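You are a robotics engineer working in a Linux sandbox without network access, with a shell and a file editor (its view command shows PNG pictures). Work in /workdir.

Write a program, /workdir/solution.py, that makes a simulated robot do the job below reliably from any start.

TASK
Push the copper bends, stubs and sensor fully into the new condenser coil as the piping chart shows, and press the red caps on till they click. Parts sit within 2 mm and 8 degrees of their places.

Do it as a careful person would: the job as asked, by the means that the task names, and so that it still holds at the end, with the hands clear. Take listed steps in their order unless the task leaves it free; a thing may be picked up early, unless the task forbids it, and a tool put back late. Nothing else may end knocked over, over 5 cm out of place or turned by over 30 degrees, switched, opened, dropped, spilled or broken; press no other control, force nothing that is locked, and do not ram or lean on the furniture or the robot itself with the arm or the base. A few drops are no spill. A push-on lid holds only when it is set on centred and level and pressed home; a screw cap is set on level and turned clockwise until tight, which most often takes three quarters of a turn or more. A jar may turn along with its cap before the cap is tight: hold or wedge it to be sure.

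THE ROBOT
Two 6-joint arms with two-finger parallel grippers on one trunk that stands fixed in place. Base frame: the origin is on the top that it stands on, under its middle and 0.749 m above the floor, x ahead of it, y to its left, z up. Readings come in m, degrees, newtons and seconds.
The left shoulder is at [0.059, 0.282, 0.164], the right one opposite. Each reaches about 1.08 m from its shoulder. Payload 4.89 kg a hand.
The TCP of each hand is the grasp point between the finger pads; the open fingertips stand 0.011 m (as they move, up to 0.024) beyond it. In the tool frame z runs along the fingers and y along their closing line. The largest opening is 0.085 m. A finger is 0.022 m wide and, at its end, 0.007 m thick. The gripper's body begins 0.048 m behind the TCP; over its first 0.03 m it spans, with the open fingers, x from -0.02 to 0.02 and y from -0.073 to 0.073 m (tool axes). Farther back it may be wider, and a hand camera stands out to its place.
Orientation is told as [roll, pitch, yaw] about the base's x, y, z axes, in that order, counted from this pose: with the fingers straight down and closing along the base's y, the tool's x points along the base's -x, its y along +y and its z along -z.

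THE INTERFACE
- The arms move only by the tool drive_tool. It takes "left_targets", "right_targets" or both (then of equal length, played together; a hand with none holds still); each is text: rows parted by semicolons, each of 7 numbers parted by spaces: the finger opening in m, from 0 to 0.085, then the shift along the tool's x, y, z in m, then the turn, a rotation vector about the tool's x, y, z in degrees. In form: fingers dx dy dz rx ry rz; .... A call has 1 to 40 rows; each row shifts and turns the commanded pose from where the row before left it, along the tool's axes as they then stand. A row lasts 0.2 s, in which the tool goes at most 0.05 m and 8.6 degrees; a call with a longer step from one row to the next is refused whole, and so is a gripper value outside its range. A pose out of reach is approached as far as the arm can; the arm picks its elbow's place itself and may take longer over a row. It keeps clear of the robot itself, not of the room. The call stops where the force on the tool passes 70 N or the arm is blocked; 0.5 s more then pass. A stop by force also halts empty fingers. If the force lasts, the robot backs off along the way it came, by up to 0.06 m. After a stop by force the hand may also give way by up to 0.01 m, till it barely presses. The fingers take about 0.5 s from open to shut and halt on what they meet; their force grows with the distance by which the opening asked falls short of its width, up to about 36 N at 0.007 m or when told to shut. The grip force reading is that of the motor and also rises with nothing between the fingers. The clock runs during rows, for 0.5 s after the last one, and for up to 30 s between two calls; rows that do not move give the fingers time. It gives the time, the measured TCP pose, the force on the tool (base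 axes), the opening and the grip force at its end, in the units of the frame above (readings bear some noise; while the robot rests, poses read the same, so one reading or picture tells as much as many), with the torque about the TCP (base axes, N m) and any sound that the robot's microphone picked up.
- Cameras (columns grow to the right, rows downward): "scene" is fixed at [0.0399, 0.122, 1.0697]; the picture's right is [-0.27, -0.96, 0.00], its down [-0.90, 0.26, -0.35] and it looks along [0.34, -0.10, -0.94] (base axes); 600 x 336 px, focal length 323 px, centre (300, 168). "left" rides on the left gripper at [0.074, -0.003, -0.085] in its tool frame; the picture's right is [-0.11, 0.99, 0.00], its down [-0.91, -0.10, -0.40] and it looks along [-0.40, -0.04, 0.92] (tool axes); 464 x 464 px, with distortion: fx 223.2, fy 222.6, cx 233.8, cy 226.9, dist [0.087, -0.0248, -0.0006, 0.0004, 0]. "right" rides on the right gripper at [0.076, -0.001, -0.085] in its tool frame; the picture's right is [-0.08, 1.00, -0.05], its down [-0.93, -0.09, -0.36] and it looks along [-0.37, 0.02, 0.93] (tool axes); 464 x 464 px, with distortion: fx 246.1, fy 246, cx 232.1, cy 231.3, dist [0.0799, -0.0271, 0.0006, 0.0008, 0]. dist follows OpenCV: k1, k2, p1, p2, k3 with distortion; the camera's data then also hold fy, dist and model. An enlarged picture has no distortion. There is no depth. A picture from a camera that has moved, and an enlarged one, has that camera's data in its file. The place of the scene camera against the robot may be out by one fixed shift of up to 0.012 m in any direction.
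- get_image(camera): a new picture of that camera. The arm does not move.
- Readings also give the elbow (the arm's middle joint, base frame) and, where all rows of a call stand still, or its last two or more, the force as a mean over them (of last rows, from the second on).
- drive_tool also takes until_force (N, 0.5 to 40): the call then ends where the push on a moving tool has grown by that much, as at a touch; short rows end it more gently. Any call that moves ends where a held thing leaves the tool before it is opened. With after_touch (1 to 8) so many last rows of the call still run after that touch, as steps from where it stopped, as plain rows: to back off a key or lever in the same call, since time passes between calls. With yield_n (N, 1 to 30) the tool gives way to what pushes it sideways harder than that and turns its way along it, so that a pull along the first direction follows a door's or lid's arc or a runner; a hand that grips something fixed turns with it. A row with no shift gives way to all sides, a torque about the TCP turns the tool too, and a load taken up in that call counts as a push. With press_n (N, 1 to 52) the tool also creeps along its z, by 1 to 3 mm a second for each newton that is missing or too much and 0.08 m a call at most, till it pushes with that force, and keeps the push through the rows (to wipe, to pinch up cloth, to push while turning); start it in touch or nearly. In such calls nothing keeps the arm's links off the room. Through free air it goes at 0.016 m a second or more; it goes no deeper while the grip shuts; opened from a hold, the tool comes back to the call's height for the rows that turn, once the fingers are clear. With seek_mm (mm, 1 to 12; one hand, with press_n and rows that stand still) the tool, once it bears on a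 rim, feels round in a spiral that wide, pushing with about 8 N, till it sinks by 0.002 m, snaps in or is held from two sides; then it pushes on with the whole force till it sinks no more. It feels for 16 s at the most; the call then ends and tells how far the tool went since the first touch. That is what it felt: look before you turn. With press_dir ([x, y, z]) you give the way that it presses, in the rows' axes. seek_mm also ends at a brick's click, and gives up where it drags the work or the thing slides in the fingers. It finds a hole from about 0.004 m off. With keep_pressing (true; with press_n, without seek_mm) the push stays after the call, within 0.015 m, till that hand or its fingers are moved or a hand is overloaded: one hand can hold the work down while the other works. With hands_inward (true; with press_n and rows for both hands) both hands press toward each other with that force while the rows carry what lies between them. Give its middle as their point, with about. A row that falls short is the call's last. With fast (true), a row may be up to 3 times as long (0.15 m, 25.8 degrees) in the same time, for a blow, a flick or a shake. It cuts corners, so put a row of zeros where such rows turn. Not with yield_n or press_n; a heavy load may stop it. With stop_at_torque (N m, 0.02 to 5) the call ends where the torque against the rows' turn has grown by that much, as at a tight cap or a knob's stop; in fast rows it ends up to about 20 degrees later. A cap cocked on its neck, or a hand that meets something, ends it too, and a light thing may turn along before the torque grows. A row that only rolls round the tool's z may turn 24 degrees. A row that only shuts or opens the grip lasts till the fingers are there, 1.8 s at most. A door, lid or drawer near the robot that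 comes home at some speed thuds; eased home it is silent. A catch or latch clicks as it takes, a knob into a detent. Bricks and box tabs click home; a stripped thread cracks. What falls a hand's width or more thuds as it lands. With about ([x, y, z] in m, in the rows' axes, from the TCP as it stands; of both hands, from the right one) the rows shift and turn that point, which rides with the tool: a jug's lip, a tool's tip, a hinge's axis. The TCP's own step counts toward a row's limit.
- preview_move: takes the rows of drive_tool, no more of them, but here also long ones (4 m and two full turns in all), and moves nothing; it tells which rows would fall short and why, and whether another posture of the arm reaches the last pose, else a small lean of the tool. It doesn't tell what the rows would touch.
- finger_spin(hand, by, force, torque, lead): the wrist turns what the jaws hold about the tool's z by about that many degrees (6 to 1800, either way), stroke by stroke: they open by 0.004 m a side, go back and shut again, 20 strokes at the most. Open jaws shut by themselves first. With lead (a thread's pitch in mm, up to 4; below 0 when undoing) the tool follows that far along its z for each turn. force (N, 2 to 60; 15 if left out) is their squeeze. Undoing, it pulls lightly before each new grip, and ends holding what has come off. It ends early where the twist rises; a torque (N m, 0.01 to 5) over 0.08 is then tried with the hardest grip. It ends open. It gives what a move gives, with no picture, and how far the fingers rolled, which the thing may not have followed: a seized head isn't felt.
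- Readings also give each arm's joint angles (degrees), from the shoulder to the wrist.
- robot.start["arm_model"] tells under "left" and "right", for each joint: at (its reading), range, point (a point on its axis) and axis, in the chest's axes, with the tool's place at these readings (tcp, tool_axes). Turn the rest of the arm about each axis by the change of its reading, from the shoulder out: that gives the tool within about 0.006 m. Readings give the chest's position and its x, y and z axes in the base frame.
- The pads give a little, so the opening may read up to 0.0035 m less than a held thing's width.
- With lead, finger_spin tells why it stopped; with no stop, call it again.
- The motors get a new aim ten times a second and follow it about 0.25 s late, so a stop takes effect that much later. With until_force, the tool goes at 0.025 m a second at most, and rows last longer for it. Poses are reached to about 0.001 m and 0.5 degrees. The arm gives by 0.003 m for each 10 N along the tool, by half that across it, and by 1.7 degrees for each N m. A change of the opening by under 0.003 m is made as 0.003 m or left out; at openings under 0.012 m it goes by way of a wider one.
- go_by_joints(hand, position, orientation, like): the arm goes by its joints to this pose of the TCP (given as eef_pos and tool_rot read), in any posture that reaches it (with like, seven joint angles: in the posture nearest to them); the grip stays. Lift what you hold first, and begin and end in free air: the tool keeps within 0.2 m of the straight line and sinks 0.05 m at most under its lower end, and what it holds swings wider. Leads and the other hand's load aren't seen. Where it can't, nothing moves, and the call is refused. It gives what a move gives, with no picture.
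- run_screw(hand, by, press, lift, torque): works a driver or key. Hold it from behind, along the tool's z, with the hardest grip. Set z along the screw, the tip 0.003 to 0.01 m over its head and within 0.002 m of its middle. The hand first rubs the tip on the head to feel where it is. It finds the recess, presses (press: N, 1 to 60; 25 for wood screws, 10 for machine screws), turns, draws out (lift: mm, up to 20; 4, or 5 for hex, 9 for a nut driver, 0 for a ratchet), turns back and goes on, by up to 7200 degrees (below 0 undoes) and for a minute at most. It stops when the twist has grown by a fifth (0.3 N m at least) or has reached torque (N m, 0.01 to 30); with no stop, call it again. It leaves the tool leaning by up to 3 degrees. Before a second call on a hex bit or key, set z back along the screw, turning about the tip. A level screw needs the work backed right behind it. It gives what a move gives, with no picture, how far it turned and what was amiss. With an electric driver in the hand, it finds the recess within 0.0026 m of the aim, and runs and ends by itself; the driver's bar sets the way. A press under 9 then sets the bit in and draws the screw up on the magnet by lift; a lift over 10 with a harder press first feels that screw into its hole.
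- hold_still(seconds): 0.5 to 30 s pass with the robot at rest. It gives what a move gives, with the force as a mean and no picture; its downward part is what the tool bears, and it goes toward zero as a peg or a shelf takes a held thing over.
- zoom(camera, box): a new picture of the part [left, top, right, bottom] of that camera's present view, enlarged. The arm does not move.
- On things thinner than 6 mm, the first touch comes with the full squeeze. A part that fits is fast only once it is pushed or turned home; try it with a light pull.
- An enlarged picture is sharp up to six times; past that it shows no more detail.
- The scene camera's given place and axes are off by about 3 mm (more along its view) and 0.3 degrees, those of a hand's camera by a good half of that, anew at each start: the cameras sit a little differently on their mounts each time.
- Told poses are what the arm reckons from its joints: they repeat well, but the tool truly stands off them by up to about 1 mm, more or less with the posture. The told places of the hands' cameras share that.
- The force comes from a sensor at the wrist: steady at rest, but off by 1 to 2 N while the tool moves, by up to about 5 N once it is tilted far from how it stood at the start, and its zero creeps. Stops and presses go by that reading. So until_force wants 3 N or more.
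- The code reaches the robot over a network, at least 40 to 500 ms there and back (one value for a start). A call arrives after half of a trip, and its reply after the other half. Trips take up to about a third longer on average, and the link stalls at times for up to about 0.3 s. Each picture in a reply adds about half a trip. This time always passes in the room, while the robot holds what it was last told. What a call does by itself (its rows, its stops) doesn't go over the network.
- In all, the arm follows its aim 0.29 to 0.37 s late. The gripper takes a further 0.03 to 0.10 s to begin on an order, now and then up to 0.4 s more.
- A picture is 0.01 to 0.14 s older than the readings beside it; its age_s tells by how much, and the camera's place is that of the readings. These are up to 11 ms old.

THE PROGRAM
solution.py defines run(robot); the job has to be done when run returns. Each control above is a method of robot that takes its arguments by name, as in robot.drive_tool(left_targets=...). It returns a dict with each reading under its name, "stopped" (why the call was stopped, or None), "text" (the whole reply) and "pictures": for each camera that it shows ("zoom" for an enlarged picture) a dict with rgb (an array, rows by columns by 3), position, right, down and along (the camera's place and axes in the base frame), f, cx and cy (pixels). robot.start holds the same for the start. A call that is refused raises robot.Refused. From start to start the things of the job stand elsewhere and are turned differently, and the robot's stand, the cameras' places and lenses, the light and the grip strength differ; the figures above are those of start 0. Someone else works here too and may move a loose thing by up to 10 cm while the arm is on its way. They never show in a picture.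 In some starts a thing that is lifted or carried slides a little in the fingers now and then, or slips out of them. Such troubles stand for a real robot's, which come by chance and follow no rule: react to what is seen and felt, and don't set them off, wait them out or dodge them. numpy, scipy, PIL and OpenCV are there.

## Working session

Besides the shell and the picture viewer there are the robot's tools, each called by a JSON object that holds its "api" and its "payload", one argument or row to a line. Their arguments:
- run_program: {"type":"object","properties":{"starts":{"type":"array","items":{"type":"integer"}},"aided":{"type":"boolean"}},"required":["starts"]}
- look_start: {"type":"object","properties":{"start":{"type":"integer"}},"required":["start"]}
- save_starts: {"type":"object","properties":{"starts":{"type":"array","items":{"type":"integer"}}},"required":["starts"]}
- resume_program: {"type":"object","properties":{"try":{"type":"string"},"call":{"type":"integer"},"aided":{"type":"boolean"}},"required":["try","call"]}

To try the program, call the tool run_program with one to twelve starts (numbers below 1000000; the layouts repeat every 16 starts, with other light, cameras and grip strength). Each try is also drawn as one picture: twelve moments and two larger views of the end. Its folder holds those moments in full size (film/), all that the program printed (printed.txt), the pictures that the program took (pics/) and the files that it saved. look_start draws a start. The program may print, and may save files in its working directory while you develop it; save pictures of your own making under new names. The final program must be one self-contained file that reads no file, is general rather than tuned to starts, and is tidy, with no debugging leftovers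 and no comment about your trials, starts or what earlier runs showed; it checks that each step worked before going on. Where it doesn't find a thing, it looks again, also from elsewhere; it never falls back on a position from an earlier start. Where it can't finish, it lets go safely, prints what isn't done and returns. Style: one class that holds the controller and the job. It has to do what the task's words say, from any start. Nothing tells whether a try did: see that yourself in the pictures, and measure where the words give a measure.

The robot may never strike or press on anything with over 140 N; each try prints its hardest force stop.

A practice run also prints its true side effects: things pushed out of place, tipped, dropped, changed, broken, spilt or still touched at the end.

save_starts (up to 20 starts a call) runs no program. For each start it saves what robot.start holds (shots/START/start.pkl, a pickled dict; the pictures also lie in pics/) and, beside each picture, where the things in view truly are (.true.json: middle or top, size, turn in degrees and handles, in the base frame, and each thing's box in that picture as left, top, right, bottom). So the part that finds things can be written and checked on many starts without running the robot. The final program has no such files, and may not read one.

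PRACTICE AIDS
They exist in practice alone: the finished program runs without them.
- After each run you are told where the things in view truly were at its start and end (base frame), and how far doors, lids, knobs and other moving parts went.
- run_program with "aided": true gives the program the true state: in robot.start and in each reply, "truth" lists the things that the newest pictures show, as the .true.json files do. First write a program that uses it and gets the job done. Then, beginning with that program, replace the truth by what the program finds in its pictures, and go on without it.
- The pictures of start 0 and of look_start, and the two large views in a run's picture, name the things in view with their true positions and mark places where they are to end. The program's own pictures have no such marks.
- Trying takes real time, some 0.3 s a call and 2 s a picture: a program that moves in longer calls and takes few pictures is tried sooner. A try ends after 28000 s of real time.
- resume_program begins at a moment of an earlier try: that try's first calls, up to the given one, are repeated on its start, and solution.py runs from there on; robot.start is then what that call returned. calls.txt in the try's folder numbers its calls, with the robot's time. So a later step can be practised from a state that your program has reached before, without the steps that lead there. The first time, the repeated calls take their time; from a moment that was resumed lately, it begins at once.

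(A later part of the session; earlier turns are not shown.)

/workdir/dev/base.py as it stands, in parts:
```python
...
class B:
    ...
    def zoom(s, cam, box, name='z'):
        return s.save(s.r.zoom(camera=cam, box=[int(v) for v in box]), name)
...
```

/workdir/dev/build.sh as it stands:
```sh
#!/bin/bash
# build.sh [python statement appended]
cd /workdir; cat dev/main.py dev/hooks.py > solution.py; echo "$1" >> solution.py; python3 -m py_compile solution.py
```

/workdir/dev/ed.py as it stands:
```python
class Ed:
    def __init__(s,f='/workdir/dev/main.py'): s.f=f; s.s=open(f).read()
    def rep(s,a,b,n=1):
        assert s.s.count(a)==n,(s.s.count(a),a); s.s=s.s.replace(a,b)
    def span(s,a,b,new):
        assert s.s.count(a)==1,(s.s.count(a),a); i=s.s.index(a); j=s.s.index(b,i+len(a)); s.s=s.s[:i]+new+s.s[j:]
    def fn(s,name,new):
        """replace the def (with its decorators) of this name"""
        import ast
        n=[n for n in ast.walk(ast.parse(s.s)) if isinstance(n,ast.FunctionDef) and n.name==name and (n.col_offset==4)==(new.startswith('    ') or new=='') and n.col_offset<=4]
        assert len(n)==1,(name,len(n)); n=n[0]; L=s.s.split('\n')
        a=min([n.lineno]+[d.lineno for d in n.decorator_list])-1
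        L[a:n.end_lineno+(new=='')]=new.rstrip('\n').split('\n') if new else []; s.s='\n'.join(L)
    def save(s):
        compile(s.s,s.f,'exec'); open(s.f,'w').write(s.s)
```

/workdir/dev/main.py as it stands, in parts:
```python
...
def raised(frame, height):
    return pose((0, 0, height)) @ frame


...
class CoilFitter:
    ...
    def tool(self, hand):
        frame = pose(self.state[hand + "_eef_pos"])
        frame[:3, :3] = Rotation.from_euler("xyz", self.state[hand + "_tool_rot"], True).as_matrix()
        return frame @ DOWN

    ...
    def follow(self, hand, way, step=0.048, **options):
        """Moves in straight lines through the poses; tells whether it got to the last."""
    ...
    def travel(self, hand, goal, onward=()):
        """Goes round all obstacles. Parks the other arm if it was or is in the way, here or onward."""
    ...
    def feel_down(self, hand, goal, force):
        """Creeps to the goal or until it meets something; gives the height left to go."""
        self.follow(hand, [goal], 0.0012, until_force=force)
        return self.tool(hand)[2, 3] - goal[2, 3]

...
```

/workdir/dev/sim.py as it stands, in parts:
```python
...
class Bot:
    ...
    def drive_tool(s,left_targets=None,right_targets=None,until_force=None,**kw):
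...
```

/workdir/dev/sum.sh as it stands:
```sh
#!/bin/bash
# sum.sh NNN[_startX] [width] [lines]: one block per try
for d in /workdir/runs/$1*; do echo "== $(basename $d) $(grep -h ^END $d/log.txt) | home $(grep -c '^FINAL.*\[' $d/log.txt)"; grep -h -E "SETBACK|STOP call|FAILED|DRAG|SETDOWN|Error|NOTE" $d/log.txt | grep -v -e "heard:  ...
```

{"api": "run_program", "payload": {
  "starts": [125],
  "aided": true
}}

```text
start 125: the program ran to its end; ended at 1143 s after 614 calls; force stops 0; side effects: none; picture: runs/047_start125/film.png
truly, at the start (base frame, m): short return bend middle [0.391, 0.364, 0.011], turned 37.0 degrees; short return bend middle [0.555, 0.224, 0.011], turned 68.0 degrees; short return bend middle [0.247, 0.111, -0.002], turned 92.0 degrees; short return bend middle [0.418, -0.03, 0.011], turned -42.0 degrees; short return bend middle [0.429, -0.099, 0.011], turned -66.0 degrees; short return bend middle [0.354, -0.474, 0.011], turned -9.0 degrees; short return bend middle [0.206, -0.314, 0.011], turned 21.0 degrees; short return bend middle [0.226, -0.136, 0.011], turned -30.0 degrees; tall crossover bend middle [0.355, 0.246, 0.027], turned -88.0 degrees; necked liquid stub middle [0.244, 0.048, 0.014], turned -8.0 degrees; collared gas stub middle [0.522, 0.335, 0.017], turned 112.0 degrees; tall crossover bend middle [0.375, -0.364, 0.027], turned -88.0 degrees; necked liquid stub middle [0.419, -0.186, 0.014], turned -90.0 degrees; collared gas stub middle [0.54, -0.457, 0.017], turned -67.0 degrees; blue coil sensor middle [0.406, -0.157, 0.013], turned 74.0 degrees; red dust cap middle [0.43, 0.105, 0.001], turned -154.0 degrees
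truly, at the end (base frame, m): short return bend middle [0.304, 0.071, 0.097], turned -88.0 degrees; short return bend middle [0.316, 0.11, 0.097], turned -28.0 degrees; short return bend middle [0.318, 0.017, 0.097], turned 152.0 degrees; short return bend middle [0.326, -0.23, 0.097], turned -28.0 degrees; short return bend middle [0.32, -0.03, 0.097], turned 32.0 degrees; short return bend middle [0.338, -0.192, 0.097], turned -88.0 degrees; short return bend middle [0.323, -0.138, 0.097], turned 152.0 degrees; short return bend middle [0.322, -0.091, 0.097], turned 32.0 degrees; tall crossover bend middle [0.319, 0.017, 0.105], turned 62.0 degrees; necked liquid stub middle [0.334, -0.052, 0.1], turned 21.0 degrees; collared gas stub middle [0.33, 0.071, 0.103], turned 81.0 degrees; tall crossover bend middle [0.323, -0.138, 0.105], turned 62.0 degrees; necked liquid stub middle [0.308, -0.069, 0.1], turned -89.0 degrees; collared gas stub middle [0.312, -0.192, 0.103], turned -65.0 degrees; blue coil sensor middle [0.279, -0.062, 0.085], turned 31.0 degrees; red dust cap middle [0.33, 0.071, 0.124], turned -124.0 degrees
All parts are pressed home.
```

```bash
cd /workdir && cp dev/main.py solution.py; grep -n "heard\|press collared\|press cap\|FINAL cap\|FINAL coll" runs/047_start125/log.txt | sed 's/  */ /g' | cut -c1-160; tail -36 runs/047_start125/log.txt | grep -v FINAL | sed 's/  */ /g' | cut -c1-160; echo; grep -h "FINAL cap" runs/0[1-4]*/log.txt | sed 's/[][]/ /g' | awk '{print $7}' | sort -n | uniq -c | tr '\n' ';'; echo; grep "FINAL cap" runs/0[1-4]*/log.txt | sed 's/[][]/ /g' | awk '$7>0.9'; grep -h -o "heard: [^']*" runs/0*/log.txt | sort | uniq -c
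```

```text
126: press collared right from [-0. 0.3 0.6] to [-0. -0.2 0.3] [-4.9, 1.2, 49.9] 
150: press collared left from [ 0.3 -0.1 0.9] to [0.3 0.3 0.6] [-4.7, 1.4, 49.2] 
167: NOTE call 567 t 1056.3 ['heard: snap']
168: press cap right from [ 0.2 -0.5 1.9] to [-0. -1.2 0. ] [-6.1, 1.8, 50.9] click
176: NOTE call 599 t 1116.2 ['heard: snap']
177: press cap left from [-0.1 0.1 2.1] to [-0.2 0.6 0.1] [-3.6, 1.9, 48.8] click
180:FINAL collared front 11 [ 0.5 -0.1 0.9] 0 [0.078, 0.128]
181:FINAL cap front 11 MISSING
182:FINAL collared back 2 [-0.1 -0.2 0.9] 0 [0.078, 0.128]
183:FINAL cap back 2 [-0.1 -0.2 0.5] 0 [0.116, 0.133]
HANDLE cap [ 434.5 -241.9 4. ] call 544 t 1017.6 cpu 63
 fit 41 2 q 0.93 cap at [ 434.5 -241.9 0.5] tilt 0.4
 pick right w 17.9 cost -0.7 tooltilt 0 room 19.0 q [ 7. 9. 136. 144. 90. -20.] call 548
 picked 17.9 t 1032.9
 held 42 q 0.82 foot moved [-0. 0.1 -1.2] [-0.2 0.2 -0. ] cap at [442.3 -96.6 212.3] tilt 0.4
 insert front 11 tooltilt 0 room 4.1 call 558
 feel [0.6 0.1 1.6] [0.4, 0.4, 1.0]
 NOTE call 567 t 1056.3 ['heard: snap']
 press cap right from [ 0.2 -0.5 1.9] to [-0. -1.2 0. ] [-6.1, 1.8, 50.9] click
HANDLE cap [429.7 105.2 4. ] call 573 t 1064.6 cpu 65
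 fit 43 2 q 0.93 cap at [429.5 104.4 0.8] tilt 0.2 ERR [-0.5 -0.6 -0.2] truetilt 0
 pick left w 17.9 cost 0.2 tooltilt 0 room 15.2 q [ 25. 17. 125. 142. 90. -3.] call 577
 picked 17.9 t 1084.4
 held 44 q 0.82 foot moved [ 0.6 -0. 0.1] [0.2 0.1 0. ] cap at [438.8 -17.3 211.6] tilt 0.2 ERR [-0.2 -0.3 0.6] truetilt 0
 insert back 2 tooltilt 0 room 4.2 call 589
 feel [ 0.1 -0.1 1.9] [-0.8, 0.9, 0.7]
 NOTE call 599 t 1116.2 ['heard: snap']
 press cap left from [-0.1 0.1 2.1] to [-0.2 0.6 0.1] [-3.6, 1.9, 48.8] click
END 17 calls 607 pics 122 t 1133.0 real 1108 cpu 67

      2 -0.3;      6 -0.2;      8 -0.1;     27 ;      2 -0.;      4 0.;      1 0.1;      9 0.2;     14 0.3;     18 0.4;     12 0.5;     18 0.6;     12 0.7;     10 0.8;     10 0.9;      3 1.;      2 1.1;
runs/018_start46/log.txt:FINAL cap back 2  0.5 0.3 1.   0  0.122, 0.14 
runs/025_start81/log.txt:FINAL cap front 11  0.1 0.3 1.   0  0.119, 0.136 
runs/027_start92/log.txt:FINAL cap front 11  -0.  -0.6  1.1  0  0.112, 0.129 
runs/027_start92/log.txt:FINAL cap back 2  -0.5 -0.6  1.1  0  0.112, 0.129 
runs/027_start95/log.txt:FINAL cap back 2   0.1 -0.1  1.   0  0.123, 0.141 
    146 heard: snap
     50 heard: thud
      6 heard: thud, thud
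```

```bash
cd /workdir && cat > solution.py <<'EOF'
def run(robot):
    s = robot.start
    print(s['t'], s['right_eef_pos'], s['right_tool_rot'], s['right_wrist_force'], s['right_opening'], s.get('heard'), s['stopped'])
    r = robot.zoom(camera='right', box=[200, 280, 290, 370])
    def mv(row, n=1, g=0):
        r = robot.drive_tool(right_targets='; '.join(['%f %s' % (g, row)] * n + ['%f 0 0 0 0 0 0' % g] * 1))
        print(r['right_eef_pos'], r['right_wrist_force'], r.get('heard'), r['stopped'])
        return r['right_wrist_force'][2]
    mv('0 0 -0.015 0 0 0', 2, 0.026)
    mv('0 0 0 0 0 0', 2, 0)
    mv('0 0 0.007 0 0 0', 2, 0)
    for i in range(8):
        if mv('0 0 0.001 0 0 0', 3) > 45: break
    raise SystemExit('probe')
EOF
```

```text
(no output)
```

{"api": "resume_program", "payload": {
  "try": "036_start125",
  "call": 560,
  "aided": true
}}

```text
start 125: the program crashed; ended at 1062 s after 11 calls; force stops 0; side effects: dust cap is still touched; picture: runs/048_start125/film.png
truly, at the start (base frame, m): short return bend middle [0.391, 0.364, 0.011], turned 37.0 degrees; short return bend middle [0.555, 0.224, 0.011], turned 68.0 degrees; short return bend middle [0.247, 0.111, -0.002], turned 92.0 degrees; short return bend middle [0.418, -0.03, 0.011], turned -42.0 degrees; short return bend middle [0.429, -0.099, 0.011], turned -66.0 degrees; short return bend middle [0.354, -0.474, 0.011], turned -9.0 degrees; short return bend middle [0.206, -0.314, 0.011], turned 21.0 degrees; short return bend middle [0.226, -0.136, 0.011], turned -30.0 degrees; tall crossover bend middle [0.355, 0.246, 0.027], turned -88.0 degrees; necked liquid stub middle [0.244, 0.048, 0.014], turned -8.0 degrees; collared gas stub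 middle [0.522, 0.335, 0.017], turned 112.0 degrees; tall crossover bend middle [0.375, -0.364, 0.027], turned -88.0 degrees; necked liquid stub middle [0.419, -0.186, 0.014], turned -90.0 degrees; collared gas stub middle [0.54, -0.457, 0.017], turned -67.0 degrees; blue coil sensor middle [0.406, -0.157, 0.013], turned 74.0 degrees; red dust cap middle [0.43, 0.105, 0.001], turned -154.0 degrees
truly, at the end (base frame, m): short return bend middle [0.318, 0.017, 0.097], turned -28.0 degrees; short return bend middle [0.316, 0.11, 0.097], turned -28.0 degrees; short return bend middle [0.304, 0.071, 0.097], turned -88.0 degrees; short return bend middle [0.326, -0.23, 0.097], turned -28.0 degrees; short return bend middle [0.32, -0.03, 0.097], turned 32.0 degrees; short return bend middle [0.339, -0.192, 0.097], turned -88.0 degrees; short return bend middle [0.323, -0.138, 0.097], turned 152.0 degrees; short return bend middle [0.322, -0.092, 0.097], turned 32.0 degrees; tall crossover bend middle [0.319, 0.017, 0.105], turned 62.0 degrees; necked liquid stub middle [0.334, -0.052, 0.1], turned 22.0 degrees; collared gas stub middle [0.33, 0.071, 0.103], turned 81.0 degrees; tall crossover bend middle [0.323, -0.138, 0.105], turned 62.0 degrees; necked liquid stub middle [0.308, -0.069, 0.1], turned -91.0 degrees; collared gas stub middle [0.312, -0.192, 0.103], turned -66.0 degrees; blue coil sensor middle [0.279, -0.062, 0.085], turned 29.0 degrees; red dust cap middle [0.43, 0.105, 0.001], turned -154.0 degrees
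1046.3 [0.3109, -0.1917, 0.1442] [0.1, -0.1, 1.7] [0.3, 1.2, -1.1] 0.0247 snap None
[0.311, -0.1917, 0.174] [-0.4, 0.8, -0.4] None None
[0.311, -0.1917, 0.174] [-0.4, 0.7, -0.4] None None
[0.3112, -0.1918, 0.1601] [0.2, 1.0, -0.7] None None
[0.3112, -0.1918, 0.1581] [-0.4, 1.1, 0.6] None None
[0.3116, -0.1916, 0.158] [-1.2, 0.8, 7.3] None None
[0.3115, -0.1917, 0.1578] [-2.0, 0.8, 14.7] None None
[0.3117, -0.1918, 0.1577] [-3.8, 1.0, 22.8] None None
[0.3121, -0.1915, 0.1576] [-4.8, 0.2, 30.8] None None
[0.3121, -0.1915, 0.1575] [-6.0, 0.4, 38.9] None None
[0.3124, -0.1913, 0.1575] [-7.5, 0.1, 47.0] None None
probe
```

View /workdir/runs/036_start122/film.png

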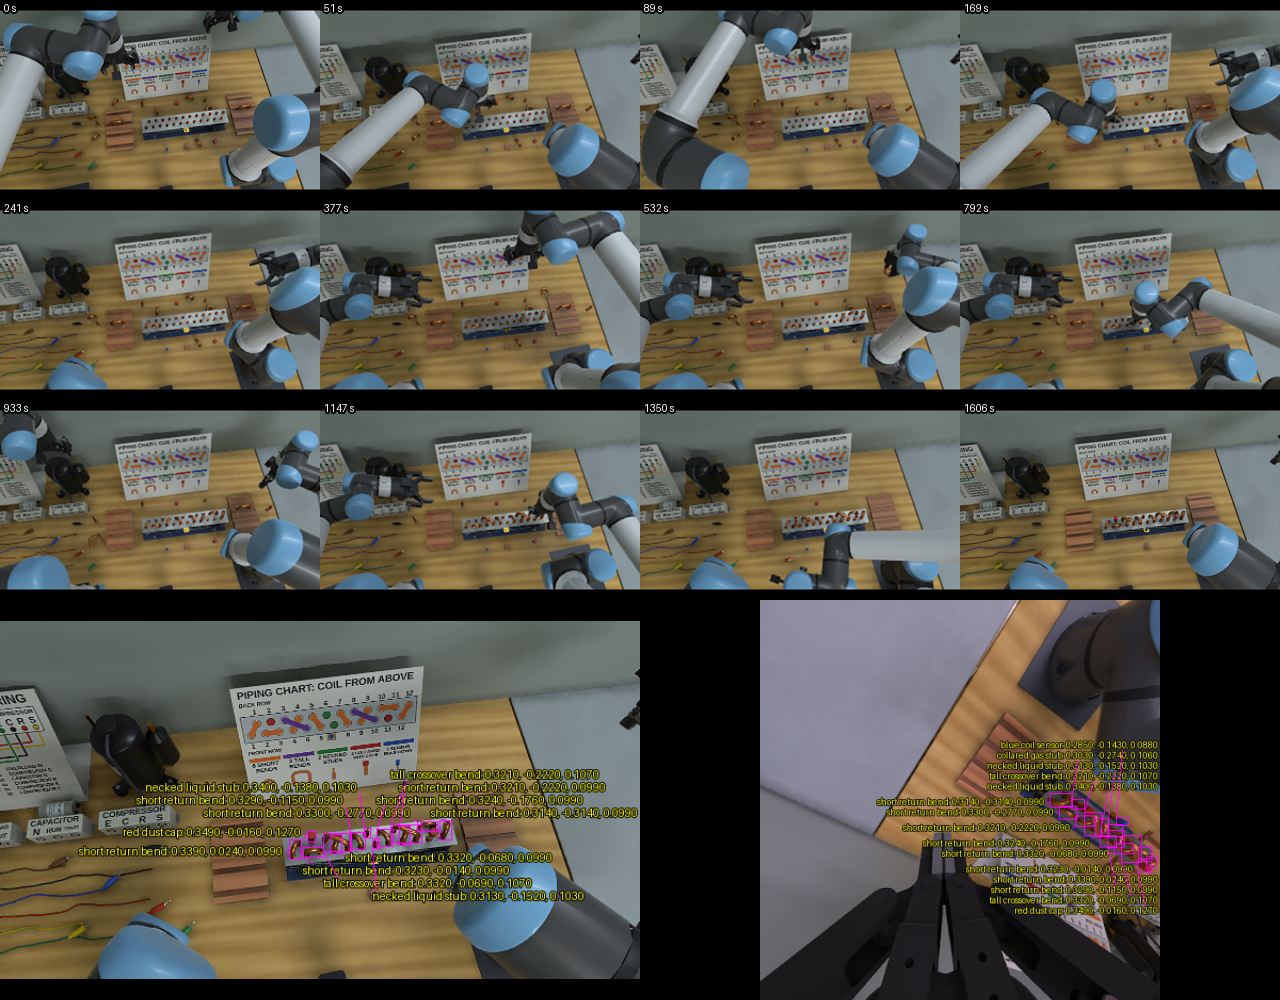

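```bash
cd /workdir && cp dev/main.py solution.py; awk '{printf "%s:%.1f%s ", $1, $2-p, ($4=="zoom"?"Z":""); p=$2}' runs/036_start122/calls.txt | tr ' ' '\n' | tail -115 | tr '\n' ' '
```

```text
688:6.6 689:1.8 690:3.3 691:1.9 692:1.4 693:1.3 694:2.7 695:2.0 696:3.6 697:2.1 698:1.3 699:1.3 700:0.9 701:0.9 702:2.2 703:0.0Z 704:2.1 705:0.1Z 706:2.5 707:6.2 708:0.0Z 709:3.3 710:1.3 711:1.7 712:3.0 713:0.1Z 714:2.6 715:0.1Z 716:2.3 717:1.8 718:2.6 719:4.5 720:1.3 721:1.1 722:1.3 723:1.0 724:3.0 725:3.5 726:2.1 727:1.1 728:1.3 729:1.0 730:0.9 731:2.2 732:0.1Z 733:2.3 734:0.0Z 735:2.6 736:3.5 737:0.1Z 738:3.3 739:1.3 740:1.8 741:1.5 742:0.1Z 743:2.6 744:0.1Z 745:1.9 746:1.8 747:3.5 748:1.3 749:1.2 750:1.3 751:0.9 752:2.2 753:3.5 754:2.1 755:1.3 756:1.4 757:1.3 758:1.1 759:1.3 760:0.9 761:0.9 762:2.8 763:1.1 764:2.5 765:3.5 766:2.1 767:1.3 768:1.3 769:0.9 770:1.0 771:2.3 772:0.1Z 773:5.7 774:0.1Z 775:2.6 776:7.2 777:0.1Z 778:3.2 779:1.3 780:1.8 781:3.0 782:0.0Z 783:2.7 784:0.0Z 785:2.6 786:1.8 787:3.7 788:1.3 789:1.1 790:1.4 791:2.1 792:2.1 793:3.5 794:2.3 795:1.6 796:1.1 797:1.3 798:0.9 799:0.9 800:2.7 801:4.4 802:4.4 
```

```bash
cd /workdir && cat > solution.py <<'EOF'
def run(robot):
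    s = robot.start
    print(s['t'], s['right_eef_pos'], s['right_tool_rot'], s['right_wrist_force'], s['right_opening'], s.get('heard'), s['stopped'])
    def mv(row, n=1, g=0):
        r = robot.drive_tool(right_targets='; '.join(['%f %s' % (g, row)] * n + ['%f 0 0 0 0 0 0' % g] * 1))
        print(r['right_eef_pos'], r['right_wrist_force'], r.get('heard'), r['stopped'])
    def caps():
        r = robot.zoom(camera='right', box=[200, 280, 290, 370])
        print(len(r['truth']), [(t['centre'], t['tilt'], t['foot_top_z']) for t in r['truth'] if 'dust cap' in t['name']])
    caps()
    mv('0 0 -0.015 0 0 0', 2, 0.026)
    mv('0 0 0 0 0 8', 10, 0.085)
    caps()
    mv('-0.02 0 0 0 0 0', 3, 0.085)
    caps()
    raise SystemExit('probe')
EOF
```

```text
(no output)
```

{"api": "resume_program", "payload": {
  "try": "036_start122",
  "call": 748,
  "aided": true
}}

```text
start 122: the program crashed; ended at 1506 s after 6 calls; force stops 0; side effects: none; picture: runs/049_start122/film.png
truly, at the start (base frame, m): short return bend middle [0.451, 0.28, 0.014], turned 93.0 degrees; short return bend middle [0.508, 0.159, 0.014], turned -53.0 degrees; short return bend middle [0.35, 0.272, 0.014], turned -65.0 degrees; short return bend middle [0.422, -0.036, 0.014], turned -13.0 degrees; short return bend middle [0.228, -0.192, 0.014], turned -154.0 degrees; short return bend middle [0.455, -0.209, 0.014], turned -118.0 degrees; short return bend middle [0.385, -0.295, 0.001], turned 84.0 degrees; tall crossover bend middle [0.394, 0.162, 0.03], turned -94.0 degrees; necked liquid stub middle [0.414, 0.256, 0.017], turned -122.0 degrees; collared gas stub middle [0.465, 0.03, 0.02], turned -80.0 degrees; tall crossover bend middle [0.348, -0.453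, 0.03], turned -94.0 degrees; necked liquid stub middle [0.427, -0.28, 0.017], turned 42.0 degrees; blue coil sensor middle [0.225, -0.042, 0.016], turned 146.0 degrees; red dust cap middle [0.221, -0.271, 0.004], turned 121.0 degrees; red dust cap middle [0.443, -0.14, 0.004], turned -54.0 degrees; piping chart middle [0.582, -0.109, 0.128], turned -93.0 degrees
truly, at the end (base frame, m): short return bend middle [0.332, -0.068, 0.099], turned 146.0 degrees; short return bend middle [0.323, -0.014, 0.099], turned 86.0 degrees; short return bend middle [0.339, 0.024, 0.099], turned -34.0 degrees; short return bend middle [0.314, -0.314, 0.099], turned 146.0 degrees; short return bend middle [0.33, -0.277, 0.099], turned -94.0 degrees; short return bend middle [0.324, -0.176, 0.099], turned -154.0 degrees; short return bend middle [0.329, -0.115, 0.099], turned 26.0 degrees; short return bend middle [0.321, -0.222, 0.099], turned -34.0 degrees; tall crossover bend middle [0.332, -0.069, 0.107], turned 56.0 degrees; necked liquid stub middle [0.34, -0.138, 0.103], turned 14.0 degrees; collared gas stub middle [0.349, -0.016, 0.106], turned -88.0 degrees; tall crossover bend middle [0.321, -0.222, 0.107], turned -124.0 degrees; necked liquid stub middle [0.313, -0.152, 0.103], turned -24.0 degrees; blue coil sensor middle [0.285, -0.143, 0.088], turned 138.0 degrees; red dust cap middle [0.221, -0.271, 0.004], turned 121.0 degrees; red dust cap middle [0.304, -0.274, 0.128], turned -102.0 degrees
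1500.3 [0.304, -0.2744, 0.1482] [0.3, -0.2, -4.0] [-1.6, -0.6, -1.0] 0.0253 snap None
16 [([0.221, -0.271, 0.004], 0, [-0.005, 0.013]), ([0.304, -0.274, 0.128], 0, [0.119, 0.137])]
[0.3036, -0.2744, 0.1783] [-1.4, -0.7, -1.3] None None
[0.3036, -0.2744, 0.178] [-2.1, -0.6, -1.5] None None
16 [([0.221, -0.271, 0.004], 0, [-0.005, 0.013]), ([0.304, -0.274, 0.128], 0, [0.119, 0.137])]
[0.3098, -0.334, 0.1779] [-1.7, -0.6, -0.9] None None
16 [([0.221, -0.271, 0.004], 0, [-0.005, 0.013]), ([0.304, -0.274, 0.128], 0, [0.119, 0.137])]
probe
```

```bash
cd /workdir/dev && python3 - <<'EOF'
from ed import Ed
e = Ed()
e.rep('''        self.travel(hand, above, [tool])

        def push(force):
            goal = raised(self.aim[hand], tool[2, 3] - self.aim[hand][2, 3] - 0.007)
            return self.feel_down(hand, goal, force) - 0.007

        if self.follow(hand, [raised(tool, depth + 0.002)], until_force=8):
            left = push(8)
            if left > 0.004:
''', '''        self.travel(hand, above, [tool])
        # A cap that clicks while the fingers hold it stays high, so it is let go short of its catch.
        lowest = 0.003 if placing.slot.kind == "cap" else -0.007

        def push(force):
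            goal = raised(self.aim[hand], tool[2, 3] - self.aim[hand][2, 3] + lowest)
            return self.feel_down(hand, goal, force) + lowest

        if self.follow(hand, [raised(tool, depth + 0.002)], until_force=8):
            left = push(8)
            if left > 0.004:
''')
e.save()
EOF
diff main_v14.py main.py; cp main.py main_v15.py
# where caps met their catch in the earlier logged runs
for f in ../runs/0[2-4]*/log.txt; do awk '/^HANDLE/{k=$2} k=="cap" && /^  feel/{print}' $f; done | sed 's/[][]/ /g' | awk '{printf "%.0f\n", $4*2}' | sort -n | uniq -c | awk '{printf "%.1f:%d ", $2/2, $1}'; echo
cd /workdir && dev/build.sh "MAXT=3000; MAXSET=20"
```

```text
1683a1684,1685
>         # A cap that clicks while the fingers hold it stays high, so it is let go short of its catch.
>         lowest = 0.003 if placing.slot.kind == "cap" else -0.007
1686,1687c1688,1689
<             goal = raised(self.aim[hand], tool[2, 3] - self.aim[hand][2, 3] - 0.007)
<             return self.feel_down(hand, goal, force) - 0.007
---
>             goal = raised(self.aim[hand], tool[2, 3] - self.aim[hand][2, 3] + lowest)
>             return self.feel_down(hand, goal, force) + lowest
0.0:1 0.5:1 1.0:6 1.5:28 2.0:16 2.5:1 4.5:1 5.0:1 5.5:1 12.0:2 
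```

{"api": "run_program", "payload": {
  "starts": [122,125,127,130,32,39],
  "aided": true
}}

```text
start 122: the program ran to its end; ended at 1912 s after 904 calls; force stops 0; side effects: none; picture: runs/050_start122/film.png
truly, at the start (base frame, m): short return bend middle [0.451, 0.28, 0.014], turned 93.0 degrees; short return bend middle [0.508, 0.159, 0.014], turned -53.0 degrees; short return bend middle [0.35, 0.272, 0.014], turned -65.0 degrees; short return bend middle [0.422, -0.036, 0.014], turned -13.0 degrees; short return bend middle [0.228, -0.192, 0.014], turned -154.0 degrees; short return bend middle [0.455, -0.209, 0.014], turned -118.0 degrees; short return bend middle [0.385, -0.295, 0.001], turned 84.0 degrees; tall crossover bend middle [0.394, 0.162, 0.03], turned -94.0 degrees; necked liquid stub middle [0.414, 0.256, 0.017], turned -122.0 degrees; collared gas stub middle [0.465, 0.03, 0.02], turned -80.0 degrees; tall crossover bend middle [0.348, -0.453, 0.03], turned -94.0 degrees; necked liquid stub middle [0.427, -0.28, 0.017], turned 42.0 degrees; blue coil sensor middle [0.225, -0.042, 0.016], turned 146.0 degrees; red dust cap middle [0.221, -0.271, 0.004], turned 121.0 degrees; red dust cap middle [0.443, -0.14, 0.004], turned -54.0 degrees; piping chart middle [0.582, -0.109, 0.128], turned -93.0 degrees
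truly, at the end (base frame, m): short return bend middle [0.332, -0.069, 0.099], turned 146.0 degrees; short return bend middle [0.323, -0.014, 0.099], turned 86.0 degrees; short return bend middle [0.339, 0.024, 0.099], turned -34.0 degrees; short return bend middle [0.314, -0.313, 0.099], turned 146.0 degrees; short return bend middle [0.324, -0.176, 0.099], turned -154.0 degrees; short return bend middle [0.33, -0.276, 0.099], turned -94.0 degrees; short return bend middle [0.329, -0.115, 0.099], turned 26.0 degrees; short return bend middle [0.321, -0.222, 0.099], turned -34.0 degrees; tall crossover bend middle [0.332, -0.068, 0.107], turned -124.0 degrees; necked liquid stub middle [0.34, -0.139, 0.103], turned -158.0 degrees; collared gas stub middle [0.349, -0.016, 0.106], turned -82.0 degrees; tall crossover bend middle [0.321, -0.222, 0.107], turned -124.0 degrees; necked liquid stub middle [0.313, -0.152, 0.103], turned -9.0 degrees; collared gas stub middle [0.304, -0.274, 0.106], turned 17.0 degrees; blue coil sensor middle [0.367, -0.091, 0.009], turned -176.0 degrees; red dust cap middle [0.221, -0.271, 0.004], turned 121.0 degrees
CRASH

start 125: the program ran to its end; ended at 1266 s after 659 calls; force stops 0; side effects: none; picture: runs/050_start125/film.png
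truly, at the start (base frame, m): short return bend middle [0.391, 0.364, 0.011], turned 37.0 degrees; short return bend middle [0.555, 0.224, 0.011], turned 68.0 degrees; short return bend middle [0.247, 0.111, -0.002], turned 92.0 degrees; short return bend middle [0.418, -0.03, 0.011], turned -42.0 degrees; short return bend middle [0.429, -0.099, 0.011], turned -66.0 degrees; short return bend middle [0.354, -0.474, 0.011], turned -9.0 degrees; short return bend middle [0.206, -0.314, 0.011], turned 21.0 degrees; short return bend middle [0.226, -0.136, 0.011], turned -30.0 degrees; tall crossover bend middle [0.355, 0.246, 0.027], turned -88.0 degrees; necked liquid stub middle [0.244, 0.048, 0.014], turned -8.0 degrees; collared gas stub middle [0.522, 0.335, 0.017], turned 112.0 degrees; tall crossover bend middle [0.375, -0.364, 0.027], turned -88.0 degrees; necked liquid stub middle [0.419, -0.186, 0.014], turned -90.0 degrees; collared gas stub middle [0.54, -0.457, 0.017], turned -67.0 degrees; blue coil sensor middle [0.406, -0.157, 0.013], turned 74.0 degrees; red dust cap middle [0.43, 0.105, 0.001], turned -154.0 degrees
truly, at the end (base frame, m): short return bend middle [0.304, 0.071, 0.097], turned -88.0 degrees; short return bend middle [0.316, 0.109, 0.097], turned -28.0 degrees; short return bend middle [0.319, 0.017, 0.097], turned 152.0 degrees; short return bend middle [0.326, -0.23, 0.097], turned -28.0 degrees; short return bend middle [0.32, -0.03, 0.097], turned 32.0 degrees; short return bend middle [0.339, -0.192, 0.097], turned -88.0 degrees; short return bend middle [0.323, -0.138, 0.097], turned 152.0 degrees; short return bend middle [0.322, -0.092, 0.097], turned 32.0 degrees; tall crossover bend middle [0.319, 0.017, 0.105],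 turned 62.0 degrees; necked liquid stub middle [0.334, -0.052, 0.1], turned -63.0 degrees; collared gas stub middle [0.33, 0.071, 0.103], turned 84.0 degrees; tall crossover bend middle [0.323, -0.138, 0.105], turned 62.0 degrees; necked liquid stub middle [0.308, -0.069, 0.1], turned -102.0 degrees; collared gas stub middle [0.312, -0.192, 0.103], turned -68.0 degrees; blue coil sensor middle [0.279, -0.062, 0.085], turned 30.0 degrees; red dust cap middle [0.33, 0.071, 0.124], turned -124.0 degrees
All parts are pressed home.

start 127: the program ran to its end; ended at 1020 s after 589 calls; force stops 0; side effects: none; picture: runs/050_start127/film.png
truly, at the start (base frame, m): short return bend middle [0.2, 0.138, 0.017], turned 37.0 degrees; short return bend middle [0.459, 0.2, 0.017], turned -146.0 degrees; short return bend middle [0.206, 0.429, 0.017], turned 18.0 degrees; short return bend middle [0.495, 0.267, 0.017], turned -148.0 degrees; short return bend middle [0.308, -0.419, 0.017], turned 37.0 degrees; short return bend middle [0.248, -0.324, 0.017], turned -29.0 degrees; short return bend middle [0.373, -0.423, 0.017], turned 155.0 degrees; short return bend middle [0.563, -0.36, 0.017], turned -179.0 degrees; tall crossover bend middle [0.346, 0.32, 0.033], turned -84.0 degrees; necked liquid stub middle [0.229, 0.211, 0.02], turned 156.0 degrees; collared gas stub middle [0.209, 0.277, 0.023], turned 172.0 degrees; tall crossover bend middle [0.414, -0.286, 0.033], turned -84.0 degrees; necked liquid stub middle [0.445, -0.382, 0.02], turned -38.0 degrees; collared gas stub middle [0.459, -0.037, 0.023], turned -59.0 degrees; blue coil sensor middle [0.491, 0.128, 0.019], turned 26.0 degrees; red dust cap middle [0.252, 0.03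, 0.006], turned 109.0 degrees
truly, at the end (base frame, m): short return bend middle [0.332, 0.043, 0.104], turned 36.0 degrees; short return bend middle [0.327, 0.09, 0.104], turned 156.0 degrees; short return bend middle [0.316, 0.184, 0.104], turned -24.0 degrees; short return bend middle [0.307, 0.143, 0.104], turned 96.0 degrees; short return bend middle [0.344, -0.066, 0.104], turned -24.0 degrees; short return bend middle [0.355, -0.159, 0.104], turned -24.0 degrees; short return bend middle [0.364, -0.119, 0.104], turned 96.0 degrees; short return bend middle [0.339, -0.019, 0.104], turned -144.0 degrees; tall crossover bend middle [0.327, 0.09, 0.112], turned 66.0 degrees; necked liquid stub middle [0.348, 0.022, 0.107], turned 114.0 degrees; collared gas stub middle [0.334, 0.146, 0.11], turned 175.0 degrees; tall crossover bend middle [0.344, -0.066, 0.112], turned 66.0 degrees; necked liquid stub middle [0.323, 0.003, 0.107], turned -1.0 degrees; collared gas stub middle [0.337, -0.122, 0.11], turned -36.0 degrees; blue coil sensor middle [0.294, 0.008, 0.092], turned 29.0 degrees; red dust cap middle [0.335, 0.146, 0.132], turned 88.0 degrees
All parts are pressed home.

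start 130: the program ran to its end; ended at 1189 s after 592 calls; force stops 0; side effects: none; picture: runs/050_start130/film.png
truly, at the start (base frame, m): short return bend middle [0.223, 0.166, 0.015], turned 36.0 degrees; short return bend middle [0.361, 0.354, 0.015], turned -13.0 degrees; short return bend middle [0.409, 0.16, 0.015], turned -44.0 degrees; short return bend middle [0.412, 0.014, 0.019], turned -141.0 degrees; short return bend middle [0.276, 0.025, 0.015], turned 100.0 degrees; short return bend middle [0.592, -0.289, 0.015], turned -74.0 degrees; short return bend middle [0.432, -0.421, 0.015], turned -49.0 degrees; short return bend middle [0.505, -0.163, 0.015], turned 136.0 degrees; tall crossover bend middle [0.384, 0.274, 0.03], turned -87.0 degrees; necked liquid stub middle [0.466, 0.382, 0.018], turned -95.0 degrees; collared gas stub middle [0.467, -0.071, 0.021], turned 51.0 degrees; tall crossover bend middle [0.414, -0.335, 0.03], turned -87.0 degrees; necked liquid stub middle [0.515, -0.045, 0.018], turned -103.0 degrees; collared gas stub middle [0.514, -0.284, 0.021], turned 109.0 degrees; red dust cap middle [0.28, 0.369, 0.005], turned -121.0 degrees; red dust cap middle [0.252, -0.309, 0.005], turned -125.0 degrees
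truly, at the end (base frame, m): short return bend middle [0.335, 0.097, 0.1], turned -87.0 degrees; short return bend middle [0.347, 0.135, 0.1], turned -27.0 degrees; short return bend middle [0.351, 0.044, 0.1], turned -27.0 degrees; short return bend middle [0.357, -0.063, 0.1], turned -147.0 degrees; short return bend middle [0.354, -0.002, 0.1], turned -147.0 degrees; short return bend middle [0.359, -0.109, 0.1], turned -27.0 degrees; short return bend middle [0.375, -0.162, 0.1], turned -87.0 degrees; short return bend middle [0.364, -0.2, 0.1], turned 153.0 degrees; tall crossover bend middle [0.352, 0.044, 0.108], turned 63.0 degrees; necked liquid stub middle [0.368, -0.024, 0.103], turned -159.0 degrees; collared gas stub middle [0.349, -0.163, 0.106], turned 52.0 degrees; tall crossover bend middle [0.359, -0.109, 0.108], turned 63.0 degrees; necked liquid stub middle [0.342, -0.041, 0.103], turned -68.0 degrees; collared gas stub middle [0.362, 0.098, 0.106], turned 113.0 degrees; blue coil sensor middle [0.314, -0.035, 0.088], turned 150.0 degrees; red dust cap middle [0.362, 0.098, 0.127], turned -122.0 degrees
All parts are pressed home.

start 32: the program ran to its end; ended at 1635 s after 818 calls; force stops 0; side effects: none; picture: runs/050_start32/film.png
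truly, at the start (base frame, m): short return bend middle [0.48, 0.374, 0.01], turned -121.0 degrees; short return bend middle [0.541, 0.283, 0.01], turned 82.0 degrees; short return bend middle [0.208, 0.332, 0.01], turned 121.0 degrees; short return bend middle [0.413, 0.41, 0.01], turned 75.0 degrees; short return bend middle [0.439, -0.16, 0.01], turned -117.0 degrees; short return bend middle [0.436, -0.428, 0.01], turned -75.0 degrees; short return bend middle [0.198, -0.427, 0.01], turned 73.0 degrees; short return bend middle [0.482, -0.335, 0.01], turned 116.0 degrees; tall crossover bend middle [0.374, 0.302, 0.026], turned -93.0 degrees; collared gas stub middle [0.444, 0.158, 0.017], turned -113.0 degrees; tall crossover bend middle [0.353, -0.319, 0.026], turned -92.0 degrees; necked liquid stub middle [0.366, -0.396, 0.014], turned -8.0 degrees; collared gas stub middle [0.343, -0.43, 0.017], turned -91.0 degrees; blue coil sensor middle [0.379, 0.061, 0.012], turned 63.0 degrees; red dust cap middle [0.239, -0.09, 0.0], turned -61.0 degrees; red dust cap middle [0.446, -0.279, 0.0], turned 8.0 degrees
truly, at the end (base frame, m): short return bend middle [0.324, 0.158, 0.096], turned 148.0 degrees; short return bend middle [0.31, 0.12, 0.096], turned 88.0 degrees; short return bend middle [0.321, 0.065, 0.096], turned 148.0 degrees; short return bend middle [0.32, 0.019, 0.096], turned 28.0 degrees; short return bend middle [0.313, -0.183, 0.096], turned 148.0 degrees; short return bend middle [0.318, -0.044, 0.096], turned 28.0 degrees; short return bend middle [0.317, -0.09, 0.096], turned 148.0 degrees; short return bend middle [0.328, -0.145, 0.096], turned 88.0 degrees; tall crossover bend middle [0.322, 0.065, 0.105], turned -122.0 degrees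; necked liquid stub middle [0.333, -0.005, 0.1], turned -84.0 degrees; collared gas stub middle [0.337, 0.119, 0.103], turned -117.0 degrees; tall crossover bend middle [0.316, -0.09, 0.105], turned -122.0 degrees; necked liquid stub middle [0.305, -0.02, 0.1], turned -74.0 degrees; collared gas stub middle [0.301, -0.144, 0.103], turned -97.0 degrees; blue coil sensor middle [0.277, -0.011, 0.085], turned 29.0 degrees; red dust cap middle [0.337, 0.119, 0.124], turned -64.0 degrees
All parts are pressed home.

start 39: the program ran to its end; ended at 2349 s after 1038 calls; force stops 1, the hardest at 70 N; side effects: none; picture: runs/050_start39/film.png
truly, at the start (base frame, m): short return bend middle [0.306, 0.325, 0.016], turned 92.0 degrees; short return bend middle [0.554, 0.252, 0.016], turned -22.0 degrees; short return bend middle [0.246, 0.168, 0.016], turned 103.0 degrees; short return bend middle [0.25, -0.021, 0.016], turned 36.0 degrees; short return bend middle [0.409, -0.196, 0.004], turned -47.0 degrees; short return bend middle [0.419, -0.298, 0.016], turned -13.0 degrees; short return bend middle [0.499, -0.454, 0.016], turned 145.0 degrees; tall crossover bend middle [0.403, 0.209, 0.031], turned -94.0 degrees; necked liquid stub middle [0.454, 0.071, 0.019], turned -156.0 degrees; collared gas stub middle [0.248, 0.041, 0.022], turned -107.0 degrees; tall crossover bend middle [0.364, -0.4, 0.031], turned -94.0 degrees; blue coil sensor middle [0.43, -0.013, 0.018], turned 110.0 degrees; red dust cap middle [0.484, 0.116, 0.006], turned -25.0 degrees; red dust cap middle [0.208, -0.158, 0.006], turned 126.0 degrees; piping chart middle [0.604, -0.179, 0.123], turned -99.0 degrees; black test plug middle [0.44, 0.358, 0.004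], turned 93.0 degrees
truly, at the end (base frame, m): short return bend middle [0.351, 0.071, 0.099], turned 146.0 degrees; short return bend middle [0.336, 0.035, 0.099], turned 86.0 degrees; short return bend middle [0.345, -0.018, 0.099], turned 146.0 degrees; short return bend middle [0.33, -0.256, 0.099], turned -34.0 degrees; short return bend middle [0.339, -0.123, 0.099], turned 26.0 degrees; short return bend middle [0.343, -0.063, 0.099], turned -154.0 degrees; short return bend middle [0.336, -0.167, 0.099], turned -34.0 degrees; short return bend middle [0.345, -0.22, 0.099], turned -94.0 degrees; tall crossover bend middle [0.345, -0.018, 0.107], turned -124.0 degrees; necked liquid stub middle [0.354, -0.086, 0.102], turned 143.0 degrees; collared gas stub middle [0.362, 0.033, 0.105], turned -107.0 degrees; tall crossover bend middle [0.336, -0.167, 0.107], turned -124.0 degrees; necked liquid stub middle [0.327, -0.099, 0.102], turned 6.0 degrees; collared gas stub middle [0.32, -0.219, 0.105], turned 70.0 degrees; blue coil sensor middle [0.3, -0.091, 0.088], turned 75.0 degrees; red dust cap middle [0.362, 0.033, 0.126], turned -11.0 degrees
All parts are pressed home.
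```

```bash
cd /workdir && cp dev/main.py solution.py; dev/sum.sh 050 170 10; echo; tail -32 runs/050_start122/log.txt | sed 's/  */ /g' | cut -c1-190; echo; for f in runs/050*/log.txt; do awk '/^HANDLE/{k=$2} k=="cap" && /^  feel|press cap/{print}' $f; done | sed 's/  */ /g'
```

```text
== 050_start122  | home 0
 NOTE call 191 [the right tool went since the first touch: [0.0005, 0.001, -0.0078]]
 SETDOWN [ 548.1 -384.3 1. ] lying call 277
 SETDOWN [ 548.1 -402.4 -4.9] upright call 298
 STOP call 559 stopped in row 5 (right hand): the held thing left the tool; the commanded pose is now the measured one
the sensor has slipped call 559 [insert, insert, travel, go, follow, <genexpr>, drive, check_grip]
the sensor cannot be reached where it is call 590 [drag, plan_drag, plan_drag]
the sensor cannot be reached where it is call 598 [drag, plan_drag, plan_drag]
what looked like a sensor is none on a closer look call 605 [examine]
the sensor cannot be reached where it is call 612 [drag, plan_drag, plan_drag]
what looked like a sensor is none on a closer look call 644 [examine]
== 050_start125 END 17 calls 652 pics 139 t 1256.1 real 1248 cpu 118 | home 16
 STOP call 269 stopped in row 4 (left hand): the held thing left the tool; the commanded pose is now the measured one
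the short bend has slipped call 269 [pick, pick, go, follow, <genexpr>, drive, check_grip]
the left hand has no clear way call 334 [pick, pick, travel]
the right hand has no clear way call 350 [measure_held, measure_held, travel]
 SETDOWN [ 183.8 -165. -8.5] upright call 351
== 050_start127 END 17 calls 582 pics 116 t 1010.4 real 955 cpu 61 | home 16
== 050_start130 END 17 calls 585 pics 116 t 1177.1 real 1085 cpu 62 | home 17
== 050_start32 END 17 calls 811 pics 194 t 1625.8 real 1576 cpu 215 | home 17
 STOP call 207 stopped in row 5 (right hand): the held thing left the tool; the commanded pose is now the measured one
the short bend has slipped call 207 [pick, pick, go, follow, <genexpr>, drive, check_grip]
 STOP call 273 stopped in row 5 (right hand): the held thing left the tool; the commanded pose is now the measured one
the short bend has slipped call 273 [measure_held, measure_held, travel, go, follow, <genexpr>, drive, check_grip]
 SETDOWN [ 173.3 -186.5 -3.1] lying call 316
 SETDOWN [ 526.4 -380. -9.1] upright call 337
 STOP call 357 stopped in row 8 (right hand): the held thing left the tool; the commanded pose is now the measured one
the short bend has slipped call 357 [insert, insert, travel, go, follow, <genexpr>, drive, check_grip]
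 SETDOWN [ 526.4 -380. -9.1] upright call 400
 SETDOWN [ 173.3 -186.5 -3.1] lying call 421
== 050_start39 END 17 calls 1031 pics 306 t 2335.9 real 2190 cpu 329 | home 17
 STOP call 105 stopped in row 3 (left hand): the force on the tool passed its limit at 70 N (the readings are from after the stop); the commanded pose is now the measured
 STOP call 205 stopped in row 4 (right hand): the held thing left the tool; the commanded pose is now the measured one
the short bend has slipped call 205 [measure_held, measure_held, travel, go, follow, <genexpr>, drive, check_grip]
 SETDOWN [202. 102.8 4. ] lying call 304
 SETDOWN [578.9 171.4 -1.7] upright call 329
the necked stub is gone on a closer look call 456 [examine]
what looked like a sensor is none on a closer look call 528 [examine]
the necked stub is gone on a closer look call 536 [examine]
what looked like a cap is none on a closer look call 604 [examine]
 STOP call 620 stopped in row 12 (right hand): the held thing left the tool; the commanded pose is now the measured one

 fit 114 2 q 0.41 sensor at [376. 451.8 1.8] tilt 88.5
 fit 115 3 q 0.42 sensor at [369.4 459.2 1.9] tilt 77.1
SETBACK what looked like a sensor is none on a closer look call 873 t 1845.3 ['handle', 'handle', 'examine']
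survey 117 call 898 cpu 6.8
 S 0.38 necked at [ 219.1 -131.9 16.9] tilt 0.0
 S 0.80 cap at [ 221.6 -271.6 3.5] tilt 180.0 ERR [ 0.6 -0.6 -0.5] truetilt 0
 S 0.47 necked at [313.1 395.4 1. ] tilt 90.0
 S 0.51 sensor at [379.1 446.6 4.7] tilt 90.0
 S 0.46 sensor at [367.8 -92.3 8.7] tilt 90.0
 S 0.75 cap at [ 443.5 -138.9 7.5] tilt 0.0 ERR [0.5 1.1 3.5] truetilt 0
 S 0.55 cap at [289.5 355.1 4. ] tilt 90.0
 S 0.51 necked at [317.4 447.6 1. ] tilt 90.0
 S 0.29 necked at [282.2 373.2 16.9] tilt 0.0
HANDLE sensor [367.8 -92.3 8.7] call 898 t 1885.4 cpu 416
 fit 118 2 q 0.67 sensor at [367. -91.1 8.8] tilt 91.4 ERR [-0. -0.1 -0.2] truetilt 90
 fit 119 3 q 0.73 sensor at [366.8 -91.1 8.5] tilt 91.5 ERR [-0.2 -0.1 -0.5] truetilt 90
SETBACK the sensor cannot be reached where it is call 904 t 1912.4 ['handle', 'handle', 'drag', 'plan_drag', 'plan_drag']
Traceback (most recent call last):
 File "solution.py", line 1993, in run
 d.run(); log('END', sum(s.home for s in d.slots), 'calls', d.robot.n, 'pics', d.robot.pics, 't', d.state['t'], 'real %.0f cpu %.0f' % (time.time() - t, time.process_time()))
 ~~~~~^^
 File "solution.py", line 1852, in run
 self.do_stage(kinds)
 ~~~~~~~~~~~~~^^^^^^^
 File "solution.py", line 1847, in do_stage
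 self.attempt(self.recover)
 ~~~~~~~~~~~~^^^^^^^^^^^^^^
 File "solution.py", line 1972, in attempt
 if s.nset > MAXSET or s.state['t'] > MAXT: raise KeyError('abort')
 ^^^^^^^^^^^^^^^^^^^^^^^
KeyError: 'abort'


 feel [-0.2 0.1 2.8] [0.0, 1.2, -1.0]
 press cap right from [-0. 0.2 1.5] to [ 0.1 -0.1 -0.6] [-6.6, 0.6, 49.9] click
 feel [ 0.4 -0.4 2.8] [0.0, 0.8, -0.7]
 press cap left from [-0.4 0.8 1.7] to [ 0.1 1.4 -0.4] [-3.5, 1.6, 50.5] click
 feel [0.4 0.4 2.5] [0.3, 0.8, 1.0]
 press cap left from [ 0.8 -0.7 2.1] to [ 0.6 -0.2 0.2] [-2.8, -0.7, 48.7] click
 feel [-0.1 -0.4 2.8] [0.1, 0.3, -0.1]
 press cap left from [0.7 0.3 1.6] to [-0.2 0.8 0. ] [1.2, 0.0, 50.3] click
 feel [0.3 0. 2.1] [-0.6, -0.3, 0.0]
 press cap right from [0.5 0.3 1.7] to [ 0.3 -0.6 -0.1] [-2.0, 1.7, 50.2] click
 feel [ 0.5 -0.7 2.6] [0.4, 0.0, 0.0]
 press cap left from [ 0.4 -0.1 2. ] to [ 0.2 0.8 -0. ] [-3.9, -2.0, 51.2] click
 feel [ 0.4 -0.1 2.9] [0.3, -0.1, 0.5]
 press cap right from [0.6 0.5 1.8] to [ 0.2 -0.6 0.1] [-2.4, 1.2, 51.1] click
 feel [-0.3 0.1 3.1] [0.1, -0.3, -0.5]
 press cap right from [-0.1 0.3 1.8] to [-0.2 0.1 0.1] [-1.5, 0.1, 50.2] click
 feel [ 0.7 -0.3 3.2] [-0.9, 0.1, 0.4]
 press cap right from [0.1 0.4 1.6] to [-0.1 0.2 -0.4] [-4.0, 0.8, 48.9] click
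 feel [0.9 0.3 2.7] [0.8, -0.7, 0.1]
 press cap left from [-0.1 -0.3 1.3] to [-0.3 0.3 -0.4] [-1.5, -1.3, 51.3] click
```

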